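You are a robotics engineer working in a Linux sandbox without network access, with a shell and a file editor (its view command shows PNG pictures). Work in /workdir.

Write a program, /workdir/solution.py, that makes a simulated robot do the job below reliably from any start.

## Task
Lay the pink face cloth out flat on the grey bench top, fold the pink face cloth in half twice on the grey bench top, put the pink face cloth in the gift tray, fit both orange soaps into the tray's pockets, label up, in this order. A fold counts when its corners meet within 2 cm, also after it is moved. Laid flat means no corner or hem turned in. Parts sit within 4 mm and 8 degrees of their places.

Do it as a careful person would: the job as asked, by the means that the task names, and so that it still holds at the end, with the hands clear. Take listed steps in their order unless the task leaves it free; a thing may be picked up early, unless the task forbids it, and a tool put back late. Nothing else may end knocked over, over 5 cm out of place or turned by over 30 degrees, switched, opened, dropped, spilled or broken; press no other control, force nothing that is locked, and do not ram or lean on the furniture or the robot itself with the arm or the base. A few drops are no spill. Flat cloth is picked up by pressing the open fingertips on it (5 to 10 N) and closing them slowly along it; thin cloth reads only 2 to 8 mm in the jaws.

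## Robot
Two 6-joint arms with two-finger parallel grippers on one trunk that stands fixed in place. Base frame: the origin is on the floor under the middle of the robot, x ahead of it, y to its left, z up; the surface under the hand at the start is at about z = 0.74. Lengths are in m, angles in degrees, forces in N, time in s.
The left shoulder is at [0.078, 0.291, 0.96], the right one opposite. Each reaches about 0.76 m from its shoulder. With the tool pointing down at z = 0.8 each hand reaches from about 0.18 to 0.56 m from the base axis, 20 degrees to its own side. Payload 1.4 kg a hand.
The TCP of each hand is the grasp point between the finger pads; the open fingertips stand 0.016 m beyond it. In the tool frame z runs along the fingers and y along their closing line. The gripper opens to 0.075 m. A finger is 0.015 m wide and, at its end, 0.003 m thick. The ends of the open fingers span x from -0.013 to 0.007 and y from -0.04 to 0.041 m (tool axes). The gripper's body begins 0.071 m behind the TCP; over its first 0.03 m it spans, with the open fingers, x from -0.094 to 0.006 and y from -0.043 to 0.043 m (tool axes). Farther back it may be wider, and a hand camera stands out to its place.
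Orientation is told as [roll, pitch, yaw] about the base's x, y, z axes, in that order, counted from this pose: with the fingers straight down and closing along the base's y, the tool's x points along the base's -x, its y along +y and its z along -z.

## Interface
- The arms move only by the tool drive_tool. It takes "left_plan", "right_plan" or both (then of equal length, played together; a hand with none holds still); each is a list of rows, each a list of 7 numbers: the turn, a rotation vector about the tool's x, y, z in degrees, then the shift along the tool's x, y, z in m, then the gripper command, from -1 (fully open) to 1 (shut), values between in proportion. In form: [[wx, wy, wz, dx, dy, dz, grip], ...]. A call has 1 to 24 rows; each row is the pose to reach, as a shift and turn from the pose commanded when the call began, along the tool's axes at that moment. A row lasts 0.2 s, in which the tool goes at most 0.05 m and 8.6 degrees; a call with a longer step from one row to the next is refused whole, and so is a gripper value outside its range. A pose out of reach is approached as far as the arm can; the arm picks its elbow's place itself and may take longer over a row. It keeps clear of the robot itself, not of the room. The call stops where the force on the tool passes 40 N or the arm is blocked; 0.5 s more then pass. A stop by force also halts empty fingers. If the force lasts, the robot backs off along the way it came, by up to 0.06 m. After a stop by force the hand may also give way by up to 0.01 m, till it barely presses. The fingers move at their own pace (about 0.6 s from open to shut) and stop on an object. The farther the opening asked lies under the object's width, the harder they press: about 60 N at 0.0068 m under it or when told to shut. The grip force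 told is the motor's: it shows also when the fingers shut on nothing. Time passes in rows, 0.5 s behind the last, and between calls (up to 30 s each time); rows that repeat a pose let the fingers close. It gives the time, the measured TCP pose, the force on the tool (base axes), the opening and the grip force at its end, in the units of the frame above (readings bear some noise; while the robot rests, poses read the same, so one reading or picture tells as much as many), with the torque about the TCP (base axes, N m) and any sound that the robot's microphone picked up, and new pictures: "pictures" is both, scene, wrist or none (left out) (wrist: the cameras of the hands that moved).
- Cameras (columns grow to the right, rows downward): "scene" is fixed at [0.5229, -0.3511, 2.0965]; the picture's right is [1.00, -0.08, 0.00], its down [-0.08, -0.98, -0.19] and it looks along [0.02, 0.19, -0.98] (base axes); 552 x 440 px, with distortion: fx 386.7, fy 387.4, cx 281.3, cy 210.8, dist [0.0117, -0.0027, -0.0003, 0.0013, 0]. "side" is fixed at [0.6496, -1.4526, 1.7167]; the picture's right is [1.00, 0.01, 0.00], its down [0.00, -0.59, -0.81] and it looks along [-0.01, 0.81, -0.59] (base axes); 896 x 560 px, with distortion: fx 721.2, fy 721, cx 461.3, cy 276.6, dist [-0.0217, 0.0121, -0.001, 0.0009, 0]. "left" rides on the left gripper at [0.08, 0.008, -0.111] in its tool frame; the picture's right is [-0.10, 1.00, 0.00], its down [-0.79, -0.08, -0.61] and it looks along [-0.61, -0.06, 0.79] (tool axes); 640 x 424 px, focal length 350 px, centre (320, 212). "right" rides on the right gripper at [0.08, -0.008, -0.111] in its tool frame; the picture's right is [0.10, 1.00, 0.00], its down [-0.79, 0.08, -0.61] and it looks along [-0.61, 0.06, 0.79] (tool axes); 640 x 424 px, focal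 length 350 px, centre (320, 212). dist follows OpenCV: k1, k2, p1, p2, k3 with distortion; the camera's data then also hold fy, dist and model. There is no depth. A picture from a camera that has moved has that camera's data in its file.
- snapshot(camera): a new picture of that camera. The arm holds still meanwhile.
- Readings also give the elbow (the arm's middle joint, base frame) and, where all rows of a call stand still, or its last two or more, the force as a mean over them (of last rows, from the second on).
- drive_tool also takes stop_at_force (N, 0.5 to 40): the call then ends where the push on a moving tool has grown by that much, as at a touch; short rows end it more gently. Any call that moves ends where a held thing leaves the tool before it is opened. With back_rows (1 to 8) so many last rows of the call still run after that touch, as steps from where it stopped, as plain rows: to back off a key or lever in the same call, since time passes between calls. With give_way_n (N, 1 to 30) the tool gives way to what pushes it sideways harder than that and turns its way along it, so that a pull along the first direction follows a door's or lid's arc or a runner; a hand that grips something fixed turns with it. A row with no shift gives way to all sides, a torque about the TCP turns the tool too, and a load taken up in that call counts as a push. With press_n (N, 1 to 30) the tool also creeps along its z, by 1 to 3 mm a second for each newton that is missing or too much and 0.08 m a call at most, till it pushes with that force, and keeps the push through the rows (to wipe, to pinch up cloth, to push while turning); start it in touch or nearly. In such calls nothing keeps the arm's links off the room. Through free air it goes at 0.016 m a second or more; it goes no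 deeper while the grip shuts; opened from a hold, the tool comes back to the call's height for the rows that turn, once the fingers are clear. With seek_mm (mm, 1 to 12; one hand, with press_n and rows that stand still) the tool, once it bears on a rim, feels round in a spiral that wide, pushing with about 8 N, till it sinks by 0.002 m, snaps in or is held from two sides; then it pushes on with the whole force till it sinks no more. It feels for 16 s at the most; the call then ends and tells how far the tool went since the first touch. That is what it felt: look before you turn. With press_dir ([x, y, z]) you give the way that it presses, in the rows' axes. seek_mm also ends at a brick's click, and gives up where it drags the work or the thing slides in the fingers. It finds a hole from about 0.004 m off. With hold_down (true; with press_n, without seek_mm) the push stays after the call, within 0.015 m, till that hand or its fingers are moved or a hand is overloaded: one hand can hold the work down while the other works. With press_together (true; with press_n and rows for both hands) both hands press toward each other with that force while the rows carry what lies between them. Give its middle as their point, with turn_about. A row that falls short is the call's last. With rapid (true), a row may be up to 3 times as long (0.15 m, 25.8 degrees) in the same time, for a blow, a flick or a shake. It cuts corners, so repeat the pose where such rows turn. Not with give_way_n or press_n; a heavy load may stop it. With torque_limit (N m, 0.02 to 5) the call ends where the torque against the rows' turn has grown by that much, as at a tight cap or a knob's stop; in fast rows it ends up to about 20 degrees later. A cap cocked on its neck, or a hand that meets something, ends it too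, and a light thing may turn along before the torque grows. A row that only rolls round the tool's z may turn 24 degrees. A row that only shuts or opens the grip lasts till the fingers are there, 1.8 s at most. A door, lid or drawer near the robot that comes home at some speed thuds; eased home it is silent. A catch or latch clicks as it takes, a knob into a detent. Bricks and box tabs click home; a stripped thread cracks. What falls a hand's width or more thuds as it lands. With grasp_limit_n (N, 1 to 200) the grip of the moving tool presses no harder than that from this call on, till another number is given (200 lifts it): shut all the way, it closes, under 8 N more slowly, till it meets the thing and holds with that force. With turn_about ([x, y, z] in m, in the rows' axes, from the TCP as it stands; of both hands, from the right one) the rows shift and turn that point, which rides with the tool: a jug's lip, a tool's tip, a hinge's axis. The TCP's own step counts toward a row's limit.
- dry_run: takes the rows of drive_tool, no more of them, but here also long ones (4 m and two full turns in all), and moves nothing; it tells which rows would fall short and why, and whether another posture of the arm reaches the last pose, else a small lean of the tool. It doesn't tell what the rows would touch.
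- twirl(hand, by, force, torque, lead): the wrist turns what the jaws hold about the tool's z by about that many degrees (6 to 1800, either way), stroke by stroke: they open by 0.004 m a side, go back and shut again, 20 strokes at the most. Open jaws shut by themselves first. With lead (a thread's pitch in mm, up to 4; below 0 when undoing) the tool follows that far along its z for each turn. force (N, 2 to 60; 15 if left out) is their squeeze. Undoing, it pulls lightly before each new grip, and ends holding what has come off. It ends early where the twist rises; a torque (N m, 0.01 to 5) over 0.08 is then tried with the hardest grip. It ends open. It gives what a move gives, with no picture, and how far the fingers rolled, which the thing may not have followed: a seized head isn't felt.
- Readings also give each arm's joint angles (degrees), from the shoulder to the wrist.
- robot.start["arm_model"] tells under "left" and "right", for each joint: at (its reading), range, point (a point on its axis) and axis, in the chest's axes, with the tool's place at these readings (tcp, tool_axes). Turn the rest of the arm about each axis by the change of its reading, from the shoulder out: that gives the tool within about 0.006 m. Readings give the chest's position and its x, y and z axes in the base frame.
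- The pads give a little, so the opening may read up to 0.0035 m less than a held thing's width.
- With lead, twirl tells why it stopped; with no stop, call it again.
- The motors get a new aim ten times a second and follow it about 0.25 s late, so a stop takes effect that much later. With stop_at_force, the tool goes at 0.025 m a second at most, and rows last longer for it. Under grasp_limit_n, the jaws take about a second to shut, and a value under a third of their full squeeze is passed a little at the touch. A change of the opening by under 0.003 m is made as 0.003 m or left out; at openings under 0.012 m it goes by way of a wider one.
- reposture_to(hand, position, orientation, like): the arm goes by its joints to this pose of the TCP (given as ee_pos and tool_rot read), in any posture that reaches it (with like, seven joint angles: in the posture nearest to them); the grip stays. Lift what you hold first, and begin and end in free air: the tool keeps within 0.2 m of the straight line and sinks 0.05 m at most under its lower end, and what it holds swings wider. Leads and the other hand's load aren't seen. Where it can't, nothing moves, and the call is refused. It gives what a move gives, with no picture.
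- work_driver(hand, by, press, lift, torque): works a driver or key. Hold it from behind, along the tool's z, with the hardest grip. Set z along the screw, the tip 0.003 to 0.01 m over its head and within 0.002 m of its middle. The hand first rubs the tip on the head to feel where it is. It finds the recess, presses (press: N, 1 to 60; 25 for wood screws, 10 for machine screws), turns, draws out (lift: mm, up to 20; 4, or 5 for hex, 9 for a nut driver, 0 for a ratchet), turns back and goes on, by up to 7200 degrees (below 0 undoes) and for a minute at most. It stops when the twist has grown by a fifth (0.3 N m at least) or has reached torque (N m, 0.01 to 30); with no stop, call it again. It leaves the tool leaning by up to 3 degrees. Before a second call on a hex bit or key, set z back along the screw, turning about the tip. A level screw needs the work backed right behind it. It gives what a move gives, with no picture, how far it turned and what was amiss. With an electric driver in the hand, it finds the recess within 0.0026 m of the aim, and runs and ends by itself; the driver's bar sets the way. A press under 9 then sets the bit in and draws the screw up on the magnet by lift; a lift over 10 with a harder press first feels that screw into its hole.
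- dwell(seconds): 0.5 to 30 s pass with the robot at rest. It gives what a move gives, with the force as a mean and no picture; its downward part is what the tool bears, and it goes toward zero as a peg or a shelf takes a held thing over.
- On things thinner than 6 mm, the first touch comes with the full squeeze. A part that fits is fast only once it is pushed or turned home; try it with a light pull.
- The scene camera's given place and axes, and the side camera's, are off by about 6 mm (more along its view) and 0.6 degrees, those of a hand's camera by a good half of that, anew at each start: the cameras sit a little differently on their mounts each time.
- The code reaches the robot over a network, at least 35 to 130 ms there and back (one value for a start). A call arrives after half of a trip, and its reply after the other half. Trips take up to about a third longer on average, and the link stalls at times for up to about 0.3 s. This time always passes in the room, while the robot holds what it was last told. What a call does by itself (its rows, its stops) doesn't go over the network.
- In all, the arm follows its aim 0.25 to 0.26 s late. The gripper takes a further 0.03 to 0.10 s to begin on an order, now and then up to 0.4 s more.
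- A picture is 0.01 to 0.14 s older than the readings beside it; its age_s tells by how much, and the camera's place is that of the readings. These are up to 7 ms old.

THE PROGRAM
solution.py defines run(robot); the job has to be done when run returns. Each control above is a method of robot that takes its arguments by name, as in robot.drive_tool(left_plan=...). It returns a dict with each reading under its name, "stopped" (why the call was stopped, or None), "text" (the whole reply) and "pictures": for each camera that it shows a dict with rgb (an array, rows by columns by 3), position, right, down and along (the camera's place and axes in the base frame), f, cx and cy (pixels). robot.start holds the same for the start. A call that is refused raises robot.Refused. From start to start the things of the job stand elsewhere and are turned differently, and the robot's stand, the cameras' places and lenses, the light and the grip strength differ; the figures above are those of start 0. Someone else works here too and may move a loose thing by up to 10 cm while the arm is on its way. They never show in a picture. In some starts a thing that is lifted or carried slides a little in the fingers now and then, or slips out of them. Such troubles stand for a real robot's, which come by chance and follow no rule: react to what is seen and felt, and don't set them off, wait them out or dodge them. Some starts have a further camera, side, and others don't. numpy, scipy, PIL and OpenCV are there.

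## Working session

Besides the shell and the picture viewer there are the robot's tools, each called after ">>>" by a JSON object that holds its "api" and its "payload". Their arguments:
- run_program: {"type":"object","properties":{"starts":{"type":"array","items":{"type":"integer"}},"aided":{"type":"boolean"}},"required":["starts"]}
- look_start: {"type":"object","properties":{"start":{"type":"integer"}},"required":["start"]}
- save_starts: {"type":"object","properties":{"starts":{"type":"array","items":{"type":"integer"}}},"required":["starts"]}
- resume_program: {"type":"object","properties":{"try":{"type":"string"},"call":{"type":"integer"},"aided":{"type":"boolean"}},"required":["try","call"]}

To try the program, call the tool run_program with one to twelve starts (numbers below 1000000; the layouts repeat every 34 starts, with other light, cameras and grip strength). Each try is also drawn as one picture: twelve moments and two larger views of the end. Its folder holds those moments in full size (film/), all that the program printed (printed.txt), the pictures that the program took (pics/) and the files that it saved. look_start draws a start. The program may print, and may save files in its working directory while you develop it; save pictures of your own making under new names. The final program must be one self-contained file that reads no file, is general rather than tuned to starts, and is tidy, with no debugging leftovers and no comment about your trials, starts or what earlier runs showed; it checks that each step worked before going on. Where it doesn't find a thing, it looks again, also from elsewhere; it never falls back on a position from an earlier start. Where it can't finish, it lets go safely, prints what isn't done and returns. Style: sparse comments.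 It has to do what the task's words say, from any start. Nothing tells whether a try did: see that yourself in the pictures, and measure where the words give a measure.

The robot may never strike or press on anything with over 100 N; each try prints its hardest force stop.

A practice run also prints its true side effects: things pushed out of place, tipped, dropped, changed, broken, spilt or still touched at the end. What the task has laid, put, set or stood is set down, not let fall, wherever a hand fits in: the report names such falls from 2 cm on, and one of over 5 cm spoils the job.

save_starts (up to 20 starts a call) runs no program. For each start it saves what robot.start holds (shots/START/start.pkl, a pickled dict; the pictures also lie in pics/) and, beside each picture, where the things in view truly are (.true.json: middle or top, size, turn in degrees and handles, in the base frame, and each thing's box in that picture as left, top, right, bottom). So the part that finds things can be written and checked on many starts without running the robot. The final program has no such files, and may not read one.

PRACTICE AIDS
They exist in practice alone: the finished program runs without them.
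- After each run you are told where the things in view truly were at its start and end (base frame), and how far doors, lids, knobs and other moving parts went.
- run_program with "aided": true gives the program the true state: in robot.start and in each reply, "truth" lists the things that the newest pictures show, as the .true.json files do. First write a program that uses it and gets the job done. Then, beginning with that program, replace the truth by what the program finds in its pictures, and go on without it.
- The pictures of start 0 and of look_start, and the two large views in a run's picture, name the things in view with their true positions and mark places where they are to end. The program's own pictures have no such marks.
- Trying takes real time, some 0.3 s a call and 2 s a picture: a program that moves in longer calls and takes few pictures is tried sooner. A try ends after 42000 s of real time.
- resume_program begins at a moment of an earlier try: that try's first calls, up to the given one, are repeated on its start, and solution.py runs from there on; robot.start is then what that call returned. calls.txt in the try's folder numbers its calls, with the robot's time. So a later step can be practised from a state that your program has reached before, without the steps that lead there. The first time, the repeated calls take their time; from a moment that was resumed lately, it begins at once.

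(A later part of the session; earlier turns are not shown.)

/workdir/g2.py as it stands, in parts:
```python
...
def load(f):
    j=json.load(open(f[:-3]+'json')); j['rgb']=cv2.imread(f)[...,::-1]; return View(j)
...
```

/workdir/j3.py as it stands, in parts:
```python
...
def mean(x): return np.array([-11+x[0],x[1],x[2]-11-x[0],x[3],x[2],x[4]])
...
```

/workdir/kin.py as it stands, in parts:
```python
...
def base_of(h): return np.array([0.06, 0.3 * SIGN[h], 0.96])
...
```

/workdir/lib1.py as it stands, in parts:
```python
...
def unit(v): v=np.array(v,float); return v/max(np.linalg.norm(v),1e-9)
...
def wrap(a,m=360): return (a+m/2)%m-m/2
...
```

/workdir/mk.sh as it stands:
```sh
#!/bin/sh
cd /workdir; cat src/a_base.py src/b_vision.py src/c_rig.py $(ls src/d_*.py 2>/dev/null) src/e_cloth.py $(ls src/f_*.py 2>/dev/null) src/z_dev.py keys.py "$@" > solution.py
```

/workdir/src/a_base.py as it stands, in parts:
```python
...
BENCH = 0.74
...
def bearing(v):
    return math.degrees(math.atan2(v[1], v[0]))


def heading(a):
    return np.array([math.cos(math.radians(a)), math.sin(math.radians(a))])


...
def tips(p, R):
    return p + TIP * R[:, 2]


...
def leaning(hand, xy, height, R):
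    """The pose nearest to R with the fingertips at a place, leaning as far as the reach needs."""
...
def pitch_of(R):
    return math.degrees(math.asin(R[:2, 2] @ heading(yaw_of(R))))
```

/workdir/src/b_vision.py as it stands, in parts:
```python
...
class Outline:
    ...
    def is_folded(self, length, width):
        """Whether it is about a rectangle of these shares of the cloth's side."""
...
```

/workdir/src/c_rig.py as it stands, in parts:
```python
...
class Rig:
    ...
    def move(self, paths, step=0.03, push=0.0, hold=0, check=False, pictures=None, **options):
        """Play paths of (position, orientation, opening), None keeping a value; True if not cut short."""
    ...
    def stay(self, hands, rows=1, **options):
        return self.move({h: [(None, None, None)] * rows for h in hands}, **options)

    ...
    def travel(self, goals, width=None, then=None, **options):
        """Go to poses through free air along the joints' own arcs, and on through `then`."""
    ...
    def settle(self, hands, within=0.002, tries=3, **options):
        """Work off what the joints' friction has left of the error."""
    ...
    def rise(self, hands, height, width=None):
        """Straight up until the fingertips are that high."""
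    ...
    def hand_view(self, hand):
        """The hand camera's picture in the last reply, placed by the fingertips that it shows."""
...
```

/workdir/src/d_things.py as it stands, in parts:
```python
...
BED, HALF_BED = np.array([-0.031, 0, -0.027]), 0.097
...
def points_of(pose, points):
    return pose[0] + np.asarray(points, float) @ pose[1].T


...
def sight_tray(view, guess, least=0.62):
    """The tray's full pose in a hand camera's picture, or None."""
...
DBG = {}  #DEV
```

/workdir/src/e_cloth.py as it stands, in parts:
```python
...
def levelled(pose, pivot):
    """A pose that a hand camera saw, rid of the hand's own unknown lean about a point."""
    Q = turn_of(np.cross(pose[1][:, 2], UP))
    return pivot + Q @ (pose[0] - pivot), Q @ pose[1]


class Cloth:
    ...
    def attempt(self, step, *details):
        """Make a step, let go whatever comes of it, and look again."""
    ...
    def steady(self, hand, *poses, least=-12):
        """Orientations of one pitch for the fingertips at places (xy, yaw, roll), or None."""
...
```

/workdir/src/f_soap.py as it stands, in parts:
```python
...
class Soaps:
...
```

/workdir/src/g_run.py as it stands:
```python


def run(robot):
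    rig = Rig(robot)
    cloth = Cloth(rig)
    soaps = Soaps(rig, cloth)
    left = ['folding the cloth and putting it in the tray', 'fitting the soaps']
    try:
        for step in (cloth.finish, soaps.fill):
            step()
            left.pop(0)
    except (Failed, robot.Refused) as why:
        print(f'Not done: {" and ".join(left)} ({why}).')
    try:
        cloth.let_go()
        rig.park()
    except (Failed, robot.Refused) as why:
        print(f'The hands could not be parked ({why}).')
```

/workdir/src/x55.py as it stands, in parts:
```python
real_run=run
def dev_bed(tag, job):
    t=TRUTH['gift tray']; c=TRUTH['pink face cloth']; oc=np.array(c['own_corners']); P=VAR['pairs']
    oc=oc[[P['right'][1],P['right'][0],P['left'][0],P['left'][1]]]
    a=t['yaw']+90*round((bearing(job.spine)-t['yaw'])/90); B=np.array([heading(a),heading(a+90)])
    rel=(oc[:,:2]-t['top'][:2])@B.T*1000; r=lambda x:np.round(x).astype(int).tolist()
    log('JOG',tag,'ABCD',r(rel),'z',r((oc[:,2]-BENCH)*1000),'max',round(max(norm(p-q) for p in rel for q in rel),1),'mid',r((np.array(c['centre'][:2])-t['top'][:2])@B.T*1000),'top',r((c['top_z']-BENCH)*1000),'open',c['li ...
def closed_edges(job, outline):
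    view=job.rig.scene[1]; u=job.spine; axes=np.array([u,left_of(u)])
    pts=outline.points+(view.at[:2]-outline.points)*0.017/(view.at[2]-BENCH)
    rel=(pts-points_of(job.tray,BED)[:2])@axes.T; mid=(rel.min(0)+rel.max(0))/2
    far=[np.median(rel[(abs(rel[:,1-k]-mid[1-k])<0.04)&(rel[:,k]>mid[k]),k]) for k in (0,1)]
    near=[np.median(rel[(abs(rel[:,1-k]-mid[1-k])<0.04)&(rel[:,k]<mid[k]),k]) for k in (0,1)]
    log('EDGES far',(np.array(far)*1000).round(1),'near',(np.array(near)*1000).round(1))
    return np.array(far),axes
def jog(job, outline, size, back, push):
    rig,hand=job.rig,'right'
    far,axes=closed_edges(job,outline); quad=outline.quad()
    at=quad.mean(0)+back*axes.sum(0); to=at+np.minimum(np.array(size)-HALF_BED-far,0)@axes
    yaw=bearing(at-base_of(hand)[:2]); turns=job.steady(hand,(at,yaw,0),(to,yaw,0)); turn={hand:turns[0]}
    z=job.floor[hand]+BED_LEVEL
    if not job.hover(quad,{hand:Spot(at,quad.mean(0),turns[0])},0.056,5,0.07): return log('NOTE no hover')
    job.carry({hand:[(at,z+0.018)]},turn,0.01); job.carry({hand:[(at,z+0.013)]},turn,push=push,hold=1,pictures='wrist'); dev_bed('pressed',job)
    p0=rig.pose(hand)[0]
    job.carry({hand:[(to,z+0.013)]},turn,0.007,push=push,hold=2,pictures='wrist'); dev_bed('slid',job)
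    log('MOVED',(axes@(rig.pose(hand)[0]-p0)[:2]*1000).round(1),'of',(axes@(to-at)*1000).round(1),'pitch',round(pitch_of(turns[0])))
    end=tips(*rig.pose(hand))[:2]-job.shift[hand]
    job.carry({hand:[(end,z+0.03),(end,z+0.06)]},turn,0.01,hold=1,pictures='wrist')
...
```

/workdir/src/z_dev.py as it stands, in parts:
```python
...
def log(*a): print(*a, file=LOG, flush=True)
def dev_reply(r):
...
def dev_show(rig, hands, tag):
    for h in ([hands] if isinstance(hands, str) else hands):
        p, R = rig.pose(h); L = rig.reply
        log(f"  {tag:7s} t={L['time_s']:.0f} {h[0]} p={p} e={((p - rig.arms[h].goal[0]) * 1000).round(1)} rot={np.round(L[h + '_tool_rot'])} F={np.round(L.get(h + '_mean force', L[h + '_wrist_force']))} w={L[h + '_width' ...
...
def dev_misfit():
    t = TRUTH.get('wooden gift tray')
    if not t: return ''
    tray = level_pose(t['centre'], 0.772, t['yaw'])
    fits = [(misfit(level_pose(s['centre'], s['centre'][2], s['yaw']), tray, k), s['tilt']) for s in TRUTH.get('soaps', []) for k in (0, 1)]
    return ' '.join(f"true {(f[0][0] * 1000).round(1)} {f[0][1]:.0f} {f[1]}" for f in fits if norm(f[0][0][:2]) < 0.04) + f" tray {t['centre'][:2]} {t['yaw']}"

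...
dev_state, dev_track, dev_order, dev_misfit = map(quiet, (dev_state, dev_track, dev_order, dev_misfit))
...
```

```bash
cd /workdir && python3 - <<'E'
s=open('src/x55.py').read()
head=s[:s.index('def jog(')]
open('src/x56.py','w').write(head+'''
def finger_points(R, width, z):
    """Corners of both fingers' sections z behind their ends, from the fingertips' middle."""
    f=z/0.066
    return np.array([[x,s*(width/2+y),-z] for x in (0.007,-0.013-0.037*f) for y in (0,0.003+0.023*f) for s in (1,-1)])@R.T
def shove(job, way, thin, width, size, across_at):
    """way: push direction in (u, v)"""
    rig,hand=job.rig,'right'; tray=job.tray
    a=bearing(tray[1][:,0]); a+=90*round((bearing(job.spine)-a)/90); axes=np.array([heading(a),heading(a+90)])
    bed=points_of(tray,BED)[:2]; d=unit(np.array(way)@axes); az=bearing(bed-base_of(hand)[:2])
    yaw=az+wrap(bearing(d)+90*thin-az,180)
    turns=job.steady(hand,(bed-0.08*d,yaw,0),(bed-0.02*d,yaw,0),least=0 if thin else 8)
    R=turns[0]; act=np.array(way)!=0
    back=(finger_points(R,width,0.027)[:,:2]@axes.T).max(0); back=np.maximum(back,(finger_points(R,width,0)[:,:2]@axes.T).max(0))
    pts=finger_points(R,width,0.01)[:,:2]@axes.T
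    if act.all(): front=np.array([pts[pts[:,0]>pts[:,1]+(pts[:,0]-pts[:,1]).mean()*0,0].min(),pts[pts[:,1]>pts[:,0],1].min()])
    else: front=pts.min(0)
    start=np.where(act,HALF_BED-0.003-back,across_at); end=np.where(act,np.array(size)-HALF_BED-front,across_at)
    low=-finger_points(R,width,0)[:,2].min()
    tray=(tray[0]+np.r_[job.shift[hand],job.lift[hand]],tray[1])
    def pose(xy,z):
        b=points_of(tray,BED); a2=bearing(tray[1][:,0]); a2+=90*round((a-a2)/90)
        return (*leaning(hand,b[:2]+xy@np.array([heading(a2),heading(a2+90)]),b[2]-BENCH+z+low,R),width)
    rig.rise([hand],0.07)
    rig.travel({hand:pose(start,0.11)[:2]},width,hold=1,pictures='wrist')
    for z in (0.05,0.04):
        seen=sight_tray(rig.hand_view(hand),tray)
        if seen is None: log('NOTE no tray',DBG)
        else:
            seen=levelled(seen,tips(*rig.pose(hand))); log('  TRAYSEEN',((seen[0]-tray[0])*1000).round(1),DBG); tray=seen
        DBG.clear()
        rig.move({hand:[pose(start,z)]},step=0.015,hold=1); rig.settle([hand],0.002,2); rig.stay([hand],pictures='wrist')
    rig.move({hand:[pose(start,0.003)]},step=0.007,hold=1); rig.settle([hand],0.002,1); rig.stay([hand],pictures='wrist'); dev_show(rig,hand,'behind'); dev_bed('behind',job)
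    rig.move({hand:[pose(end,0.003)]},step=0.005,hold=1); rig.settle([hand],0.002,1); rig.stay([hand],pictures='wrist'); dev_show(rig,hand,'pushed'); dev_bed('pushed',job)
    log('PATH',way,(start*1000).round(),(end*1000).round(),'yaw',round(wrap(yaw-bearing(d))),'pitch',round(pitch_of(R)))
    rig.move({hand:[pose(end+0.012*act,0.005),pose(end+0.012*act,0.065)]},step=0.012,hold=1,pictures='wrist'); dev_bed('left',job)
def jog(job, k, size):
    if k==0: shove(job,(-1,-1),0,0.045,size,0)
    else:
        shove(job,(-1,0),k==2,0.0 if k==2 else 0.062,size,-0.02)
        shove(job,(0,-1),k==2,0.0 if k==2 else 0.062,size,-0.032)
def run(robot):
    dev_reply(robot.start); VAR['cap']=CAP
    Soaps.fill=lambda self:None
    k=int(robot.start['pictures']['scene']['position'][0]*1e4)%3; log('VARIANT',k)
    put=Cloth.put_in
    def put_in(self, outline):
        if not outline.is_folded(0.5,0.5): return outline
        VAR['cap']=CAP+300; outline=put(self, outline); dev_bed('stowed',self); closed_edges(self,outline)
        for size in ((0.128,0.122),(0.116,0.110)):
            outline=self.attempt(jog,self,k,size); dev_bed(f'done{size[0]}',self); closed_edges(self,outline)
        raise TimeoutError
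    Cloth.put_in=put_in
    try: real_run(robot)
    except TimeoutError: pass
    except Exception: log('  | EXC',traceback.format_exc()[-600:])
    log('END',NOW[0],dev_misfit())
CAP=260
''')
E
./mk.sh src/g_run.py src/x56.py && for n in 4 5 6 7; do W=0.0104 SEQ="[0,1,2,3,4,4,6]" python3 fake.py $n; grep -a "VARIANT\|PATH\|EXC\|Error" log.txt | cut -c1-250 | head -4; done; for s in 241 243 244 247 251 252 253 254 255 257 258 259; do python3 -c "
import json;print($s,int(json.load(open('runs/092_start$s/pics/000_scene.json'))['position'][0]*1e4)%3,end='; ')"; done
```

```text
4 359.8000000000002
VARIANT 1
PATH (-1, 0) [ 70. -20.] [ 39. -20.] yaw -180 pitch 8
PATH (0, -1) [-32.  83.] [-32.  42.] yaw 0 pitch 8
PATH (-1, 0) [ 70. -20.] [ 27. -20.] yaw -180 pitch 8
5 385.20000000000016
VARIANT 2
PATH (-1, 0) [ 82. -20.] [ 37. -20.] yaw 90 pitch 34
PATH (0, -1) [-32.  82.] [-32.  31.] yaw 90 pitch 20
PATH (-1, 0) [ 82. -20.] [ 25. -20.] yaw 90 pitch 34
6 323.4
VARIANT 0
PATH (-1, -1) [62. 62.] [27. 21.] yaw 0 pitch 8
PATH (-1, -1) [62. 62.] [15.  9.] yaw 0 pitch 8
7 369.00000000000017
VARIANT 2
PATH (-1, 0) [ 82. -20.] [ 37. -20.] yaw 90 pitch 16
PATH (0, -1) [-32.  82.] [-32.  31.] yaw 90 pitch 0
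PATH (-1, 0) [ 82. -20.] [ 25. -20.] yaw 90 pitch 16
241 0; 243 2; 244 1; 247 1; 251 0; 252 2; 253 2; 254 1; 255 1; 257 2; 258 0; 259 2; 
```

```bash
cd /workdir && ls src && cat src/x56.py && cat mk.sh && wc -l src/*.py
```

```text
a_base.py
b_vision.py
c_rig.py
d_things.py
e_cloth.py
f_soap.py
g_run.py
x10.py
x11.py
x12.py
x13.py
x14.py
x15.py
x16.py
x17.py
x18.py
x19.py
x20.py
x21.py
x22.py
x23.py
x24.py
x25.py
x26.py
x27.py
x28.py
x29.py
x30.py
x31.py
x32.py
x33.py
x34.py
x35.py
x36.py
x37.py
x38.py
x39.py
x40.py
x41.py
x42.py
x43.py
x43d.py
x44.py
x45.py
x46.py
x47.py
x48.py
x50.py
x51.py
x52.py
x53.py
x54.py
x55.py
x56.py
x9.py
z_dev.py
real_run=run
def dev_bed(tag, job):
    t=TRUTH['gift tray']; c=TRUTH['pink face cloth']; oc=np.array(c['own_corners']); P=VAR['pairs']
    oc=oc[[P['right'][1],P['right'][0],P['left'][0],P['left'][1]]]
    a=t['yaw']+90*round((bearing(job.spine)-t['yaw'])/90); B=np.array([heading(a),heading(a+90)])
    rel=(oc[:,:2]-t['top'][:2])@B.T*1000; r=lambda x:np.round(x).astype(int).tolist()
    log('JOG',tag,'ABCD',r(rel),'z',r((oc[:,2]-BENCH)*1000),'max',round(max(norm(p-q) for p in rel for q in rel),1),'mid',r((np.array(c['centre'][:2])-t['top'][:2])@B.T*1000),'top',r((c['top_z']-BENCH)*1000),'open',c['lies_open'],'tray',t['top'][:2],t['yaw'])
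def closed_edges(job, outline):
    view=job.rig.scene[1]; u=job.spine; axes=np.array([u,left_of(u)])
    pts=outline.points+(view.at[:2]-outline.points)*0.017/(view.at[2]-BENCH)
    rel=(pts-points_of(job.tray,BED)[:2])@axes.T; mid=(rel.min(0)+rel.max(0))/2
    far=[np.median(rel[(abs(rel[:,1-k]-mid[1-k])<0.04)&(rel[:,k]>mid[k]),k]) for k in (0,1)]
    near=[np.median(rel[(abs(rel[:,1-k]-mid[1-k])<0.04)&(rel[:,k]<mid[k]),k]) for k in (0,1)]
    log('EDGES far',(np.array(far)*1000).round(1),'near',(np.array(near)*1000).round(1))
    return np.array(far),axes

def finger_points(R, width, z):
    """Corners of both fingers' sections z behind their ends, from the fingertips' middle."""
    f=z/0.066
    return np.array([[x,s*(width/2+y),-z] for x in (0.007,-0.013-0.037*f) for y in (0,0.003+0.023*f) for s in (1,-1)])@R.T
def shove(job, way, thin, width, size, across_at):
    """way: push direction in (u, v)"""
    rig,hand=job.rig,'right'; tray=job.tray
    a=bearing(tray[1][:,0]); a+=90*round((bearing(job.spine)-a)/90); axes=np.array([heading(a),heading(a+90)])
    bed=points_of(tray,BED)[:2]; d=unit(np.array(way)@axes); az=bearing(bed-base_of(hand)[:2])
    yaw=az+wrap(bearing(d)+90*thin-az,180)
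    turns=job.steady(hand,(bed-0.08*d,yaw,0),(bed-0.02*d,yaw,0),least=0 if thin else 8)
    R=turns[0]; act=np.array(way)!=0
    back=(finger_points(R,width,0.027)[:,:2]@axes.T).max(0); back=np.maximum(back,(finger_points(R,width,0)[:,:2]@axes.T).max(0))
    pts=finger_points(R,width,0.01)[:,:2]@axes.T
    if act.all(): front=np.array([pts[pts[:,0]>pts[:,1]+(pts[:,0]-pts[:,1]).mean()*0,0].min(),pts[pts[:,1]>pts[:,0],1].min()])
    else: front=pts.min(0)
    start=np.where(act,HALF_BED-0.003-back,across_at); end=np.where(act,np.array(size)-HALF_BED-front,across_at)
    low=-finger_points(R,width,0)[:,2].min()
    tray=(tray[0]+np.r_[job.shift[hand],job.lift[hand]],tray[1])
    def pose(xy,z):
        b=points_of(tray,BED); a2=bearing(tray[1][:,0]); a2+=90*round((a-a2)/90)
        return (*leaning(hand,b[:2]+xy@np.array([heading(a2),heading(a2+90)]),b[2]-BENCH+z+low,R),width)
    rig.rise([hand],0.07)
    rig.travel({hand:pose(start,0.11)[:2]},width,hold=1,pictures='wrist')
    for z in (0.05,0.04):
        seen=sight_tray(rig.hand_view(hand),tray)
        if seen is None: log('NOTE no tray',DBG)
        else:
            seen=levelled(seen,tips(*rig.pose(hand))); log('  TRAYSEEN',((seen[0]-tray[0])*1000).round(1),DBG); tray=seen
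        DBG.clear()
        rig.move({hand:[pose(start,z)]},step=0.015,hold=1); rig.settle([hand],0.002,2); rig.stay([hand],pictures='wrist')
    rig.move({hand:[pose(start,0.003)]},step=0.007,hold=1); rig.settle([hand],0.002,1); rig.stay([hand],pictures='wrist'); dev_show(rig,hand,'behind'); dev_bed('behind',job)
    rig.move({hand:[pose(end,0.003)]},step=0.005,hold=1); rig.settle([hand],0.002,1); rig.stay([hand],pictures='wrist'); dev_show(rig,hand,'pushed'); dev_bed('pushed',job)
    log('PATH',way,(start*1000).round(),(end*1000).round(),'yaw',round(wrap(yaw-bearing(d))),'pitch',round(pitch_of(R)))
    rig.move({hand:[pose(end+0.012*act,0.005),pose(end+0.012*act,0.065)]},step=0.012,hold=1,pictures='wrist'); dev_bed('left',job)
def jog(job, k, size):
    if k==0: shove(job,(-1,-1),0,0.045,size,0)
    else:
        shove(job,(-1,0),k==2,0.0 if k==2 else 0.062,size,-0.02)
        shove(job,(0,-1),k==2,0.0 if k==2 else 0.062,size,-0.032)
def run(robot):
    dev_reply(robot.start); VAR['cap']=CAP
    Soaps.fill=lambda self:None
    k=int(robot.start['pictures']['scene']['position'][0]*1e4)%3; log('VARIANT',k)
    put=Cloth.put_in
    def put_in(self, outline):
        if not outline.is_folded(0.5,0.5): return outline
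        VAR['cap']=CAP+300; outline=put(self, outline); dev_bed('stowed',self); closed_edges(self,outline)
        for size in ((0.128,0.122),(0.116,0.110)):
            outline=self.attempt(jog,self,k,size); dev_bed(f'done{size[0]}',self); closed_edges(self,outline)
        raise TimeoutError
    Cloth.put_in=put_in
    try: real_run(robot)
    except TimeoutError: pass
    except Exception: log('  | EXC',traceback.format_exc()[-600:])
    log('END',NOW[0],dev_misfit())
CAP=260
#!/bin/sh
cd /workdir; cat src/a_base.py src/b_vision.py src/c_rig.py $(ls src/d_*.py 2>/dev/null) src/e_cloth.py $(ls src/f_*.py 2>/dev/null) src/z_dev.py keys.py "$@" > solution.py
   204 src/a_base.py
   270 src/b_vision.py
   256 src/c_rig.py
   230 src/d_things.py
   771 src/e_cloth.py
   289 src/f_soap.py
    18 src/g_run.py
    21 src/x10.py
     6 src/x11.py
    38 src/x12.py
    30 src/x13.py
    16 src/x14.py
    34 src/x15.py
    30 src/x16.py
     7 src/x17.py
    14 src/x18.py
    35 src/x19.py
    50 src/x20.py
    33 src/x21.py
    39 src/x22.py
    55 src/x23.py
    22 src/x24.py
    54 src/x25.py
    67 src/x26.py
    56 src/x27.py
    20 src/x28.py
    20 src/x29.py
   105 src/x30.py
     7 src/x31.py
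    10 src/x32.py
     8 src/x33.py
    63 src/x34.py
    46 src/x35.py
    15 src/x36.py
     6 src/x37.py
    14 src/x38.py
    32 src/x39.py
    49 src/x40.py
    39 src/x41.py
    63 src/x42.py
    46 src/x43.py
     3 src/x43d.py
    25 src/x44.py
    19 src/x45.py
    11 src/x46.py
    28 src/x47.py
    20 src/x48.py
    15 src/x50.py
    10 src/x51.py
    14 src/x52.py
    13 src/x53.py
    17 src/x54.py
    47 src/x55.py
    73 src/x56.py
    21 src/x9.py
   114 src/z_dev.py
  3618 total
```

>>> {"api": "run_program", "payload": {"starts": [241,243,244,247,251,252,253,254,255,257,258,259], "aided": true}}

```text
start 241: the program ran to its end; ended at 275 s after 203 calls; force stops 0; side effects: none; picture: runs/093_start241/film.png
truly, at the start (base frame, m): pink face cloth middle [0.609, 0.209, 0.757], its own corners [[0.583, 0.229, 0.743], [0.484, 0.196, 0.745], [0.522, 0.184, 0.76], [0.68, 0.132, 0.744]], 36% lying open; grey bench top top [0.545, -0.18, 0.74], turned -90.0 degrees; gift tray top [0.497, -0.19, 0.745], turned -136.0 degrees; wooden gift tray middle [0.475, -0.211, 0.756], turned -136.0 degrees; lemongrass guest soap middle [0.235, -0.256, 0.754], turned -84.0 degrees; lemongrass guest soap middle [0.244, -0.333, 0.754], turned -84.0 degrees; white soap tray middle [0.24, -0.295, 0.744], turned -84.0 degrees
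truly, at the end (base frame, m): pink face cloth middle [0.38, 0.137, 0.746], its own corners [[0.46, 0.26, 0.743], [0.42, 0.001, 0.743], [0.414, -0.011, 0.754], [0.47, 0.248, 0.75]], 52% lying open; grey bench top top [0.545, -0.18, 0.74], turned -90.0 degrees; gift tray top [0.497, -0.19, 0.745], turned -136.0 degrees; wooden gift tray middle [0.475, -0.211, 0.756], turned -136.0 degrees; lemongrass guest soap middle [0.235, -0.256, 0.754], turned -84.0 degrees; lemongrass guest soap middle [0.244, -0.333, 0.754], turned -84.0 degrees; white soap tray middle [0.24, -0.295, 0.744], turned -84.0 degrees

start 243: the program ran to its end; ended at 378 s after 275 calls; force stops 0; side effects: none; picture: runs/093_start243/film.png
truly, at the start (base frame, m): pink face cloth middle [0.594, 0.407, 0.757], its own corners [[0.586, 0.433, 0.743], [0.467, 0.4, 0.745], [0.505, 0.36, 0.759], [0.668, 0.336, 0.743]], 39% lying open; grey bench top top [0.595, -0.03, 0.74], turned -90.0 degrees; gift tray top [0.557, -0.186, 0.745], turned -109.0 degrees; wooden gift tray middle [0.547, -0.215, 0.756], turned -109.0 degrees; lemongrass guest soap middle [0.295, -0.103, 0.754], turned -91.0 degrees; lemongrass guest soap middle [0.294, -0.181, 0.754], turned -91.0 degrees; white soap tray middle [0.295, -0.142, 0.744], turned -91.0 degrees
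truly, at the end (base frame, m): pink face cloth middle [0.569, -0.208, 0.762], its own corners [[0.604, -0.281, 0.764], [0.595, -0.293, 0.754], [0.593, -0.293, 0.748], [0.589, -0.278, 0.748]], 23% lying open; grey bench top top [0.595, -0.03, 0.74], turned -90.0 degrees; gift tray top [0.557, -0.186, 0.745], turned -109.0 degrees; wooden gift tray middle [0.547, -0.216, 0.756], turned -109.0 degrees; lemongrass guest soap middle [0.295, -0.103, 0.754], turned -91.0 degrees; lemongrass guest soap middle [0.294, -0.181, 0.754], turned -91.0 degrees; white soap tray middle [0.295, -0.142, 0.744], turned -91.0 degrees

start 244: the program ran to its end; ended at 408 s after 294 calls; force stops 0; side effects: none; picture: runs/093_start244/film.png
truly, at the start (base frame, m): pink face cloth middle [0.563, 0.284, 0.758], its own corners [[0.553, 0.309, 0.742], [0.437, 0.252, 0.745], [0.486, 0.219, 0.762], [0.647, 0.232, 0.743]], 38% lying open; grey bench top top [0.545, -0.18, 0.74], turned -90.0 degrees; gift tray top [0.489, -0.25, 0.745], turned -167.0 degrees; wooden gift tray middle [0.459, -0.257, 0.756], turned -167.0 degrees; lemongrass guest soap middle [0.235, -0.226, 0.754], turned -102.0 degrees; lemongrass guest soap middle [0.219, -0.302, 0.754], turned -102.0 degrees; white soap tray middle [0.227, -0.264, 0.744], turned -102.0 degrees
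truly, at the end (base frame, m): pink face cloth middle [0.519, -0.262, 0.761], its own corners [[0.597, -0.296, 0.765], [0.597, -0.311, 0.753], [0.593, -0.311, 0.748], [0.581, -0.297, 0.748]], 24% lying open; grey bench top top [0.545, -0.18, 0.74], turned -90.0 degrees; gift tray top [0.489, -0.25, 0.745], turned -167.0 degrees; wooden gift tray middle [0.459, -0.257, 0.756], turned -167.0 degrees; lemongrass guest soap middle [0.235, -0.226, 0.754], turned -102.0 degrees; lemongrass guest soap middle [0.219, -0.302, 0.754], turned -102.0 degrees; white soap tray middle [0.227, -0.264, 0.744], turned -102.0 degrees

start 247: the program ran to its end; ended at 321 s after 229 calls; force stops 0; side effects: none; picture: runs/093_start247/film.png
truly, at the start (base frame, m): pink face cloth middle [0.583, 0.406, 0.758], its own corners [[0.58, 0.433, 0.743], [0.454, 0.407, 0.745], [0.494, 0.385, 0.762], [0.651, 0.328, 0.743]], 37% lying open; grey bench top top [0.595, -0.03, 0.74], turned -90.0 degrees; gift tray top [0.553, -0.059, 0.745], turned -146.0 degrees; wooden gift tray middle [0.527, -0.076, 0.756], turned -146.0 degrees; lemongrass guest soap middle [0.293, -0.106, 0.754], turned -103.0 degrees; lemongrass guest soap middle [0.276, -0.182, 0.754], turned -103.0 degrees; white soap tray middle [0.285, -0.144, 0.744], turned -103.0 degrees
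truly, at the end (base frame, m): pink face cloth middle [0.559, -0.083, 0.761], its own corners [[0.556, -0.156, 0.782], [0.553, -0.175, 0.777], [0.566, -0.164, 0.763], [0.55, -0.159, 0.749]], 24% lying open; grey bench top top [0.595, -0.03, 0.74], turned -90.0 degrees; gift tray top [0.553, -0.059, 0.745], turned -146.0 degrees; wooden gift tray middle [0.527, -0.076, 0.756], turned -146.0 degrees; lemongrass guest soap middle [0.293, -0.106, 0.754], turned -103.0 degrees; lemongrass guest soap middle [0.276, -0.182, 0.754], turned -103.0 degrees; white soap tray middle [0.285, -0.144, 0.744], turned -103.0 degrees

start 251: the program ran to its end; ended at 322 s after 229 calls; force stops 0; side effects: none; picture: runs/093_start251/film.png
truly, at the start (base frame, m): pink face cloth middle [0.622, 0.338, 0.757], its own corners [[0.614, 0.366, 0.743], [0.495, 0.32, 0.747], [0.549, 0.249, 0.746], [0.71, 0.28, 0.743]], 41% lying open; grey bench top top [0.645, -0.13, 0.74], turned -90.0 degrees; gift tray top [0.522, -0.146, 0.745], turned -79.0 degrees; wooden gift tray middle [0.527, -0.176, 0.756], turned -79.0 degrees; lemongrass guest soap middle [0.336, -0.181, 0.754], turned -106.0 degrees; lemongrass guest soap middle [0.314, -0.256, 0.754], turned -106.0 degrees; white soap tray middle [0.325, -0.219, 0.744], turned -106.0 degrees
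truly, at the end (base frame, m): pink face cloth middle [0.555, -0.162, 0.76], its own corners [[0.625, -0.208, 0.769], [0.611, -0.201, 0.748], [0.619, -0.194, 0.748], [0.602, -0.179, 0.748]], 24% lying open; grey bench top top [0.645, -0.13, 0.74], turned -90.0 degrees; gift tray top [0.522, -0.146, 0.745], turned -79.0 degrees; wooden gift tray middle [0.527, -0.176, 0.756], turned -79.0 degrees; lemongrass guest soap middle [0.336, -0.181, 0.754], turned -106.0 degrees; lemongrass guest soap middle [0.314, -0.256, 0.754], turned -106.0 degrees; white soap tray middle [0.325, -0.219, 0.744], turned -106.0 degrees

start 252: the program ran to its end; ended at 345 s after 249 calls; force stops 0; side effects: none; picture: runs/093_start252/film.png
truly, at the start (base frame, m): pink face cloth middle [0.64, 0.214, 0.755], its own corners [[0.641, 0.245, 0.742], [0.519, 0.257, 0.746], [0.534, 0.127, 0.743], [0.698, 0.119, 0.743]], 48% lying open; grey bench top top [0.645, -0.23, 0.74], turned -90.0 degrees; gift tray top [0.6, -0.412, 0.745], turned 135.0 degrees; wooden gift tray middle [0.578, -0.39, 0.756], turned 135.0 degrees; lemongrass guest soap middle [0.33, -0.295, 0.754], turned -91.0 degrees; lemongrass guest soap middle [0.328, -0.373, 0.754], turned -91.0 degrees; white soap tray middle [0.329, -0.334, 0.744], turned -91.0 degrees
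truly, at the end (base frame, m): pink face cloth middle [0.604, -0.433, 0.761], its own corners [[0.603, -0.517, 0.766], [0.594, -0.523, 0.756], [0.594, -0.521, 0.749], [0.603, -0.511, 0.748]], 25% lying open; grey bench top top [0.645, -0.23, 0.74], turned -90.0 degrees; gift tray top [0.599, -0.412, 0.745], turned 135.0 degrees; wooden gift tray middle [0.577, -0.39, 0.756], turned 135.0 degrees; lemongrass guest soap middle [0.33, -0.295, 0.754], turned -91.0 degrees; lemongrass guest soap middle [0.328, -0.373, 0.754], turned -91.0 degrees; white soap tray middle [0.329, -0.334, 0.744], turned -91.0 degrees

start 253: the program ran to its end; ended at 409 s after 290 calls; force stops 0; side effects: none; picture: runs/093_start253/film.png
truly, at the start (base frame, m): pink face cloth middle [0.577, 0.357, 0.756], its own corners [[0.576, 0.386, 0.742], [0.455, 0.392, 0.747], [0.476, 0.28, 0.743], [0.635, 0.267, 0.743]], 45% lying open; grey bench top top [0.545, -0.08, 0.74], turned -90.0 degrees; gift tray top [0.455, -0.114, 0.745], turned -107.0 degrees; wooden gift tray middle [0.446, -0.144, 0.756], turned -107.0 degrees; lemongrass guest soap middle [0.247, -0.171, 0.754], turned -91.0 degrees; lemongrass guest soap middle [0.246, -0.249, 0.754], turned -91.0 degrees; white soap tray middle [0.247, -0.21, 0.744], turned -91.0 degrees
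truly, at the end (base frame, m): pink face cloth middle [0.469, -0.186, 0.761], its own corners [[0.511, -0.245, 0.779], [0.51, -0.262, 0.773], [0.519, -0.259, 0.775], [0.514, -0.255, 0.749]], 23% lying open; grey bench top top [0.545, -0.08, 0.74], turned -90.0 degrees; gift tray top [0.447, -0.169, 0.745], turned -108.0 degrees; wooden gift tray middle [0.437, -0.199, 0.756], turned -108.0 degrees; lemongrass guest soap middle [0.247, -0.171, 0.754], turned -91.0 degrees; lemongrass guest soap middle [0.246, -0.249, 0.754], turned -91.0 degrees; white soap tray middle [0.247, -0.21, 0.744], turned -91.0 degrees

start 254: the program ran to its end; ended at 335 s after 250 calls; force stops 0; side effects: none; picture: runs/093_start254/film.png
truly, at the start (base frame, m): pink face cloth middle [0.574, 0.228, 0.759], its own corners [[0.565, 0.249, 0.743], [0.452, 0.186, 0.745], [0.502, 0.162, 0.762], [0.665, 0.179, 0.744]], 36% lying open; grey bench top top [0.595, -0.23, 0.74], turned -90.0 degrees; gift tray top [0.531, -0.44, 0.745], turned -158.0 degrees; wooden gift tray middle [0.502, -0.452, 0.756], turned -158.0 degrees; lemongrass guest soap middle [0.29, -0.331, 0.754], turned -90.0 degrees; lemongrass guest soap middle [0.29, -0.409, 0.754], turned -90.0 degrees; white soap tray middle [0.29, -0.37, 0.744], turned -90.0 degrees
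truly, at the end (base frame, m): pink face cloth middle [0.518, -0.466, 0.762], its own corners [[0.487, -0.544, 0.765], [0.468, -0.537, 0.756], [0.473, -0.541, 0.749], [0.485, -0.538, 0.748]], 24% lying open; grey bench top top [0.595, -0.23, 0.74], turned -90.0 degrees; gift tray top [0.531, -0.44, 0.745], turned -158.0 degrees; wooden gift tray middle [0.502, -0.452, 0.756], turned -158.0 degrees; lemongrass guest soap middle [0.29, -0.331, 0.754], turned -90.0 degrees; lemongrass guest soap middle [0.29, -0.409, 0.754], turned -90.0 degrees; white soap tray middle [0.29, -0.37, 0.744], turned -90.0 degrees

start 255: the program ran to its end; ended at 340 s after 248 calls; force stops 0; side effects: none; picture: runs/093_start255/film.png
truly, at the start (base frame, m): pink face cloth middle [0.605, 0.187, 0.758], its own corners [[0.597, 0.212, 0.743], [0.477, 0.178, 0.745], [0.516, 0.142, 0.761], [0.68, 0.114, 0.743]], 38% lying open; grey bench top top [0.595, -0.23, 0.74], turned -90.0 degrees; gift tray top [0.544, -0.348, 0.745], turned -177.0 degrees; wooden gift tray middle [0.513, -0.35, 0.756], turned -177.0 degrees; lemongrass guest soap middle [0.294, -0.308, 0.754], turned -85.0 degrees; lemongrass guest soap middle [0.301, -0.386, 0.754], turned -85.0 degrees; white soap tray middle [0.297, -0.347, 0.744], turned -85.0 degrees
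truly, at the end (base frame, m): pink face cloth middle [0.535, -0.37, 0.76], its own corners [[0.495, -0.446, 0.765], [0.477, -0.441, 0.755], [0.479, -0.442, 0.748], [0.488, -0.43, 0.748]], 25% lying open; grey bench top top [0.595, -0.23, 0.74], turned -90.0 degrees; gift tray top [0.543, -0.349, 0.745], turned -177.0 degrees; wooden gift tray middle [0.512, -0.351, 0.756], turned -177.0 degrees; lemongrass guest soap middle [0.294, -0.308, 0.754], turned -85.0 degrees; lemongrass guest soap middle [0.301, -0.386, 0.754], turned -85.0 degrees; white soap tray middle [0.297, -0.347, 0.744], turned -85.0 degrees

start 257: the program ran to its end; ended at 361 s after 269 calls; force stops 0; side effects: none; picture: runs/093_start257/film.png
truly, at the start (base frame, m): pink face cloth middle [0.591, 0.442, 0.758], its own corners [[0.572, 0.466, 0.743], [0.465, 0.441, 0.745], [0.5, 0.43, 0.762], [0.657, 0.361, 0.743]], 37% lying open; grey bench top top [0.595, -0.03, 0.74], turned -90.0 degrees; gift tray top [0.479, -0.28, 0.745], turned 72.0 degrees; wooden gift tray middle [0.488, -0.251, 0.756], turned 72.0 degrees; lemongrass guest soap middle [0.292, -0.131, 0.754], turned -100.0 degrees; lemongrass guest soap middle [0.278, -0.208, 0.754], turned -100.0 degrees; white soap tray middle [0.285, -0.17, 0.744], turned -100.0 degrees
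truly, at the end (base frame, m): pink face cloth middle [0.496, -0.304, 0.761], its own corners [[0.527, -0.373, 0.748], [0.523, -0.381, 0.748], [0.522, -0.387, 0.754], [0.535, -0.379, 0.774]], 24% lying open; grey bench top top [0.595, -0.03, 0.74], turned -90.0 degrees; gift tray top [0.48, -0.281, 0.745], turned 72.0 degrees; wooden gift tray middle [0.49, -0.251, 0.756], turned 72.0 degrees; lemongrass guest soap middle [0.292, -0.131, 0.754], turned -100.0 degrees; lemongrass guest soap middle [0.278, -0.208, 0.754], turned -100.0 degrees; white soap tray middle [0.285, -0.17, 0.744], turned -100.0 degrees

start 258: the program ran to its end; ended at 284 s after 220 calls; force stops 0; side effects: none; picture: runs/093_start258/film.png
truly, at the start (base frame, m): pink face cloth middle [0.581, 0.247, 0.755], its own corners [[0.58, 0.279, 0.742], [0.459, 0.284, 0.748], [0.482, 0.154, 0.743], [0.641, 0.157, 0.743]], 47% lying open; grey bench top top [0.595, -0.18, 0.74], turned -90.0 degrees; gift tray top [0.473, -0.265, 0.745], turned -90.0 degrees; wooden gift tray middle [0.473, -0.296, 0.756], turned -90.0 degrees; lemongrass guest soap middle [0.282, -0.262, 0.754], turned -102.0 degrees; lemongrass guest soap middle [0.266, -0.338, 0.754], turned -102.0 degrees; white soap tray middle [0.274, -0.3, 0.744], turned -102.0 degrees
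truly, at the end (base frame, m): pink face cloth middle [0.502, -0.281, 0.76], its own corners [[0.567, -0.323, 0.765], [0.567, -0.338, 0.756], [0.567, -0.336, 0.748], [0.561, -0.325, 0.748]], 25% lying open; grey bench top top [0.595, -0.18, 0.74], turned -90.0 degrees; gift tray top [0.473, -0.265, 0.745], turned -90.0 degrees; wooden gift tray middle [0.473, -0.296, 0.756], turned -90.0 degrees; lemongrass guest soap middle [0.282, -0.262, 0.754], turned -102.0 degrees; lemongrass guest soap middle [0.266, -0.338, 0.754], turned -102.0 degrees; white soap tray middle [0.274, -0.3, 0.744], turned -102.0 degrees

start 259: the program ran to its end; ended at 350 s after 252 calls; force stops 0; side effects: none; picture: runs/093_start259/film.png
truly, at the start (base frame, m): pink face cloth middle [0.557, 0.273, 0.755], its own corners [[0.559, 0.304, 0.742], [0.438, 0.312, 0.748], [0.453, 0.185, 0.743], [0.614, 0.181, 0.743]], 47% lying open; grey bench top top [0.545, -0.13, 0.74], turned -90.0 degrees; gift tray top [0.505, -0.283, 0.745], turned -108.0 degrees; wooden gift tray middle [0.495, -0.313, 0.756], turned -108.0 degrees; lemongrass guest soap middle [0.234, -0.212, 0.754], turned -89.0 degrees; lemongrass guest soap middle [0.236, -0.29, 0.754], turned -89.0 degrees; white soap tray middle [0.235, -0.251, 0.744], turned -89.0 degrees
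truly, at the end (base frame, m): pink face cloth middle [0.517, -0.304, 0.762], its own corners [[0.564, -0.378, 0.766], [0.549, -0.389, 0.756], [0.547, -0.386, 0.748], [0.543, -0.371, 0.748]], 24% lying open; grey bench top top [0.545, -0.13, 0.74], turned -90.0 degrees; gift tray top [0.505, -0.284, 0.745], turned -108.0 degrees; wooden gift tray middle [0.495, -0.313, 0.756], turned -108.0 degrees; lemongrass guest soap middle [0.234, -0.212, 0.754], turned -89.0 degrees; lemongrass guest soap middle [0.236, -0.29, 0.754], turned -89.0 degrees; white soap tray middle [0.235, -0.251, 0.744], turned -89.0 degrees
```

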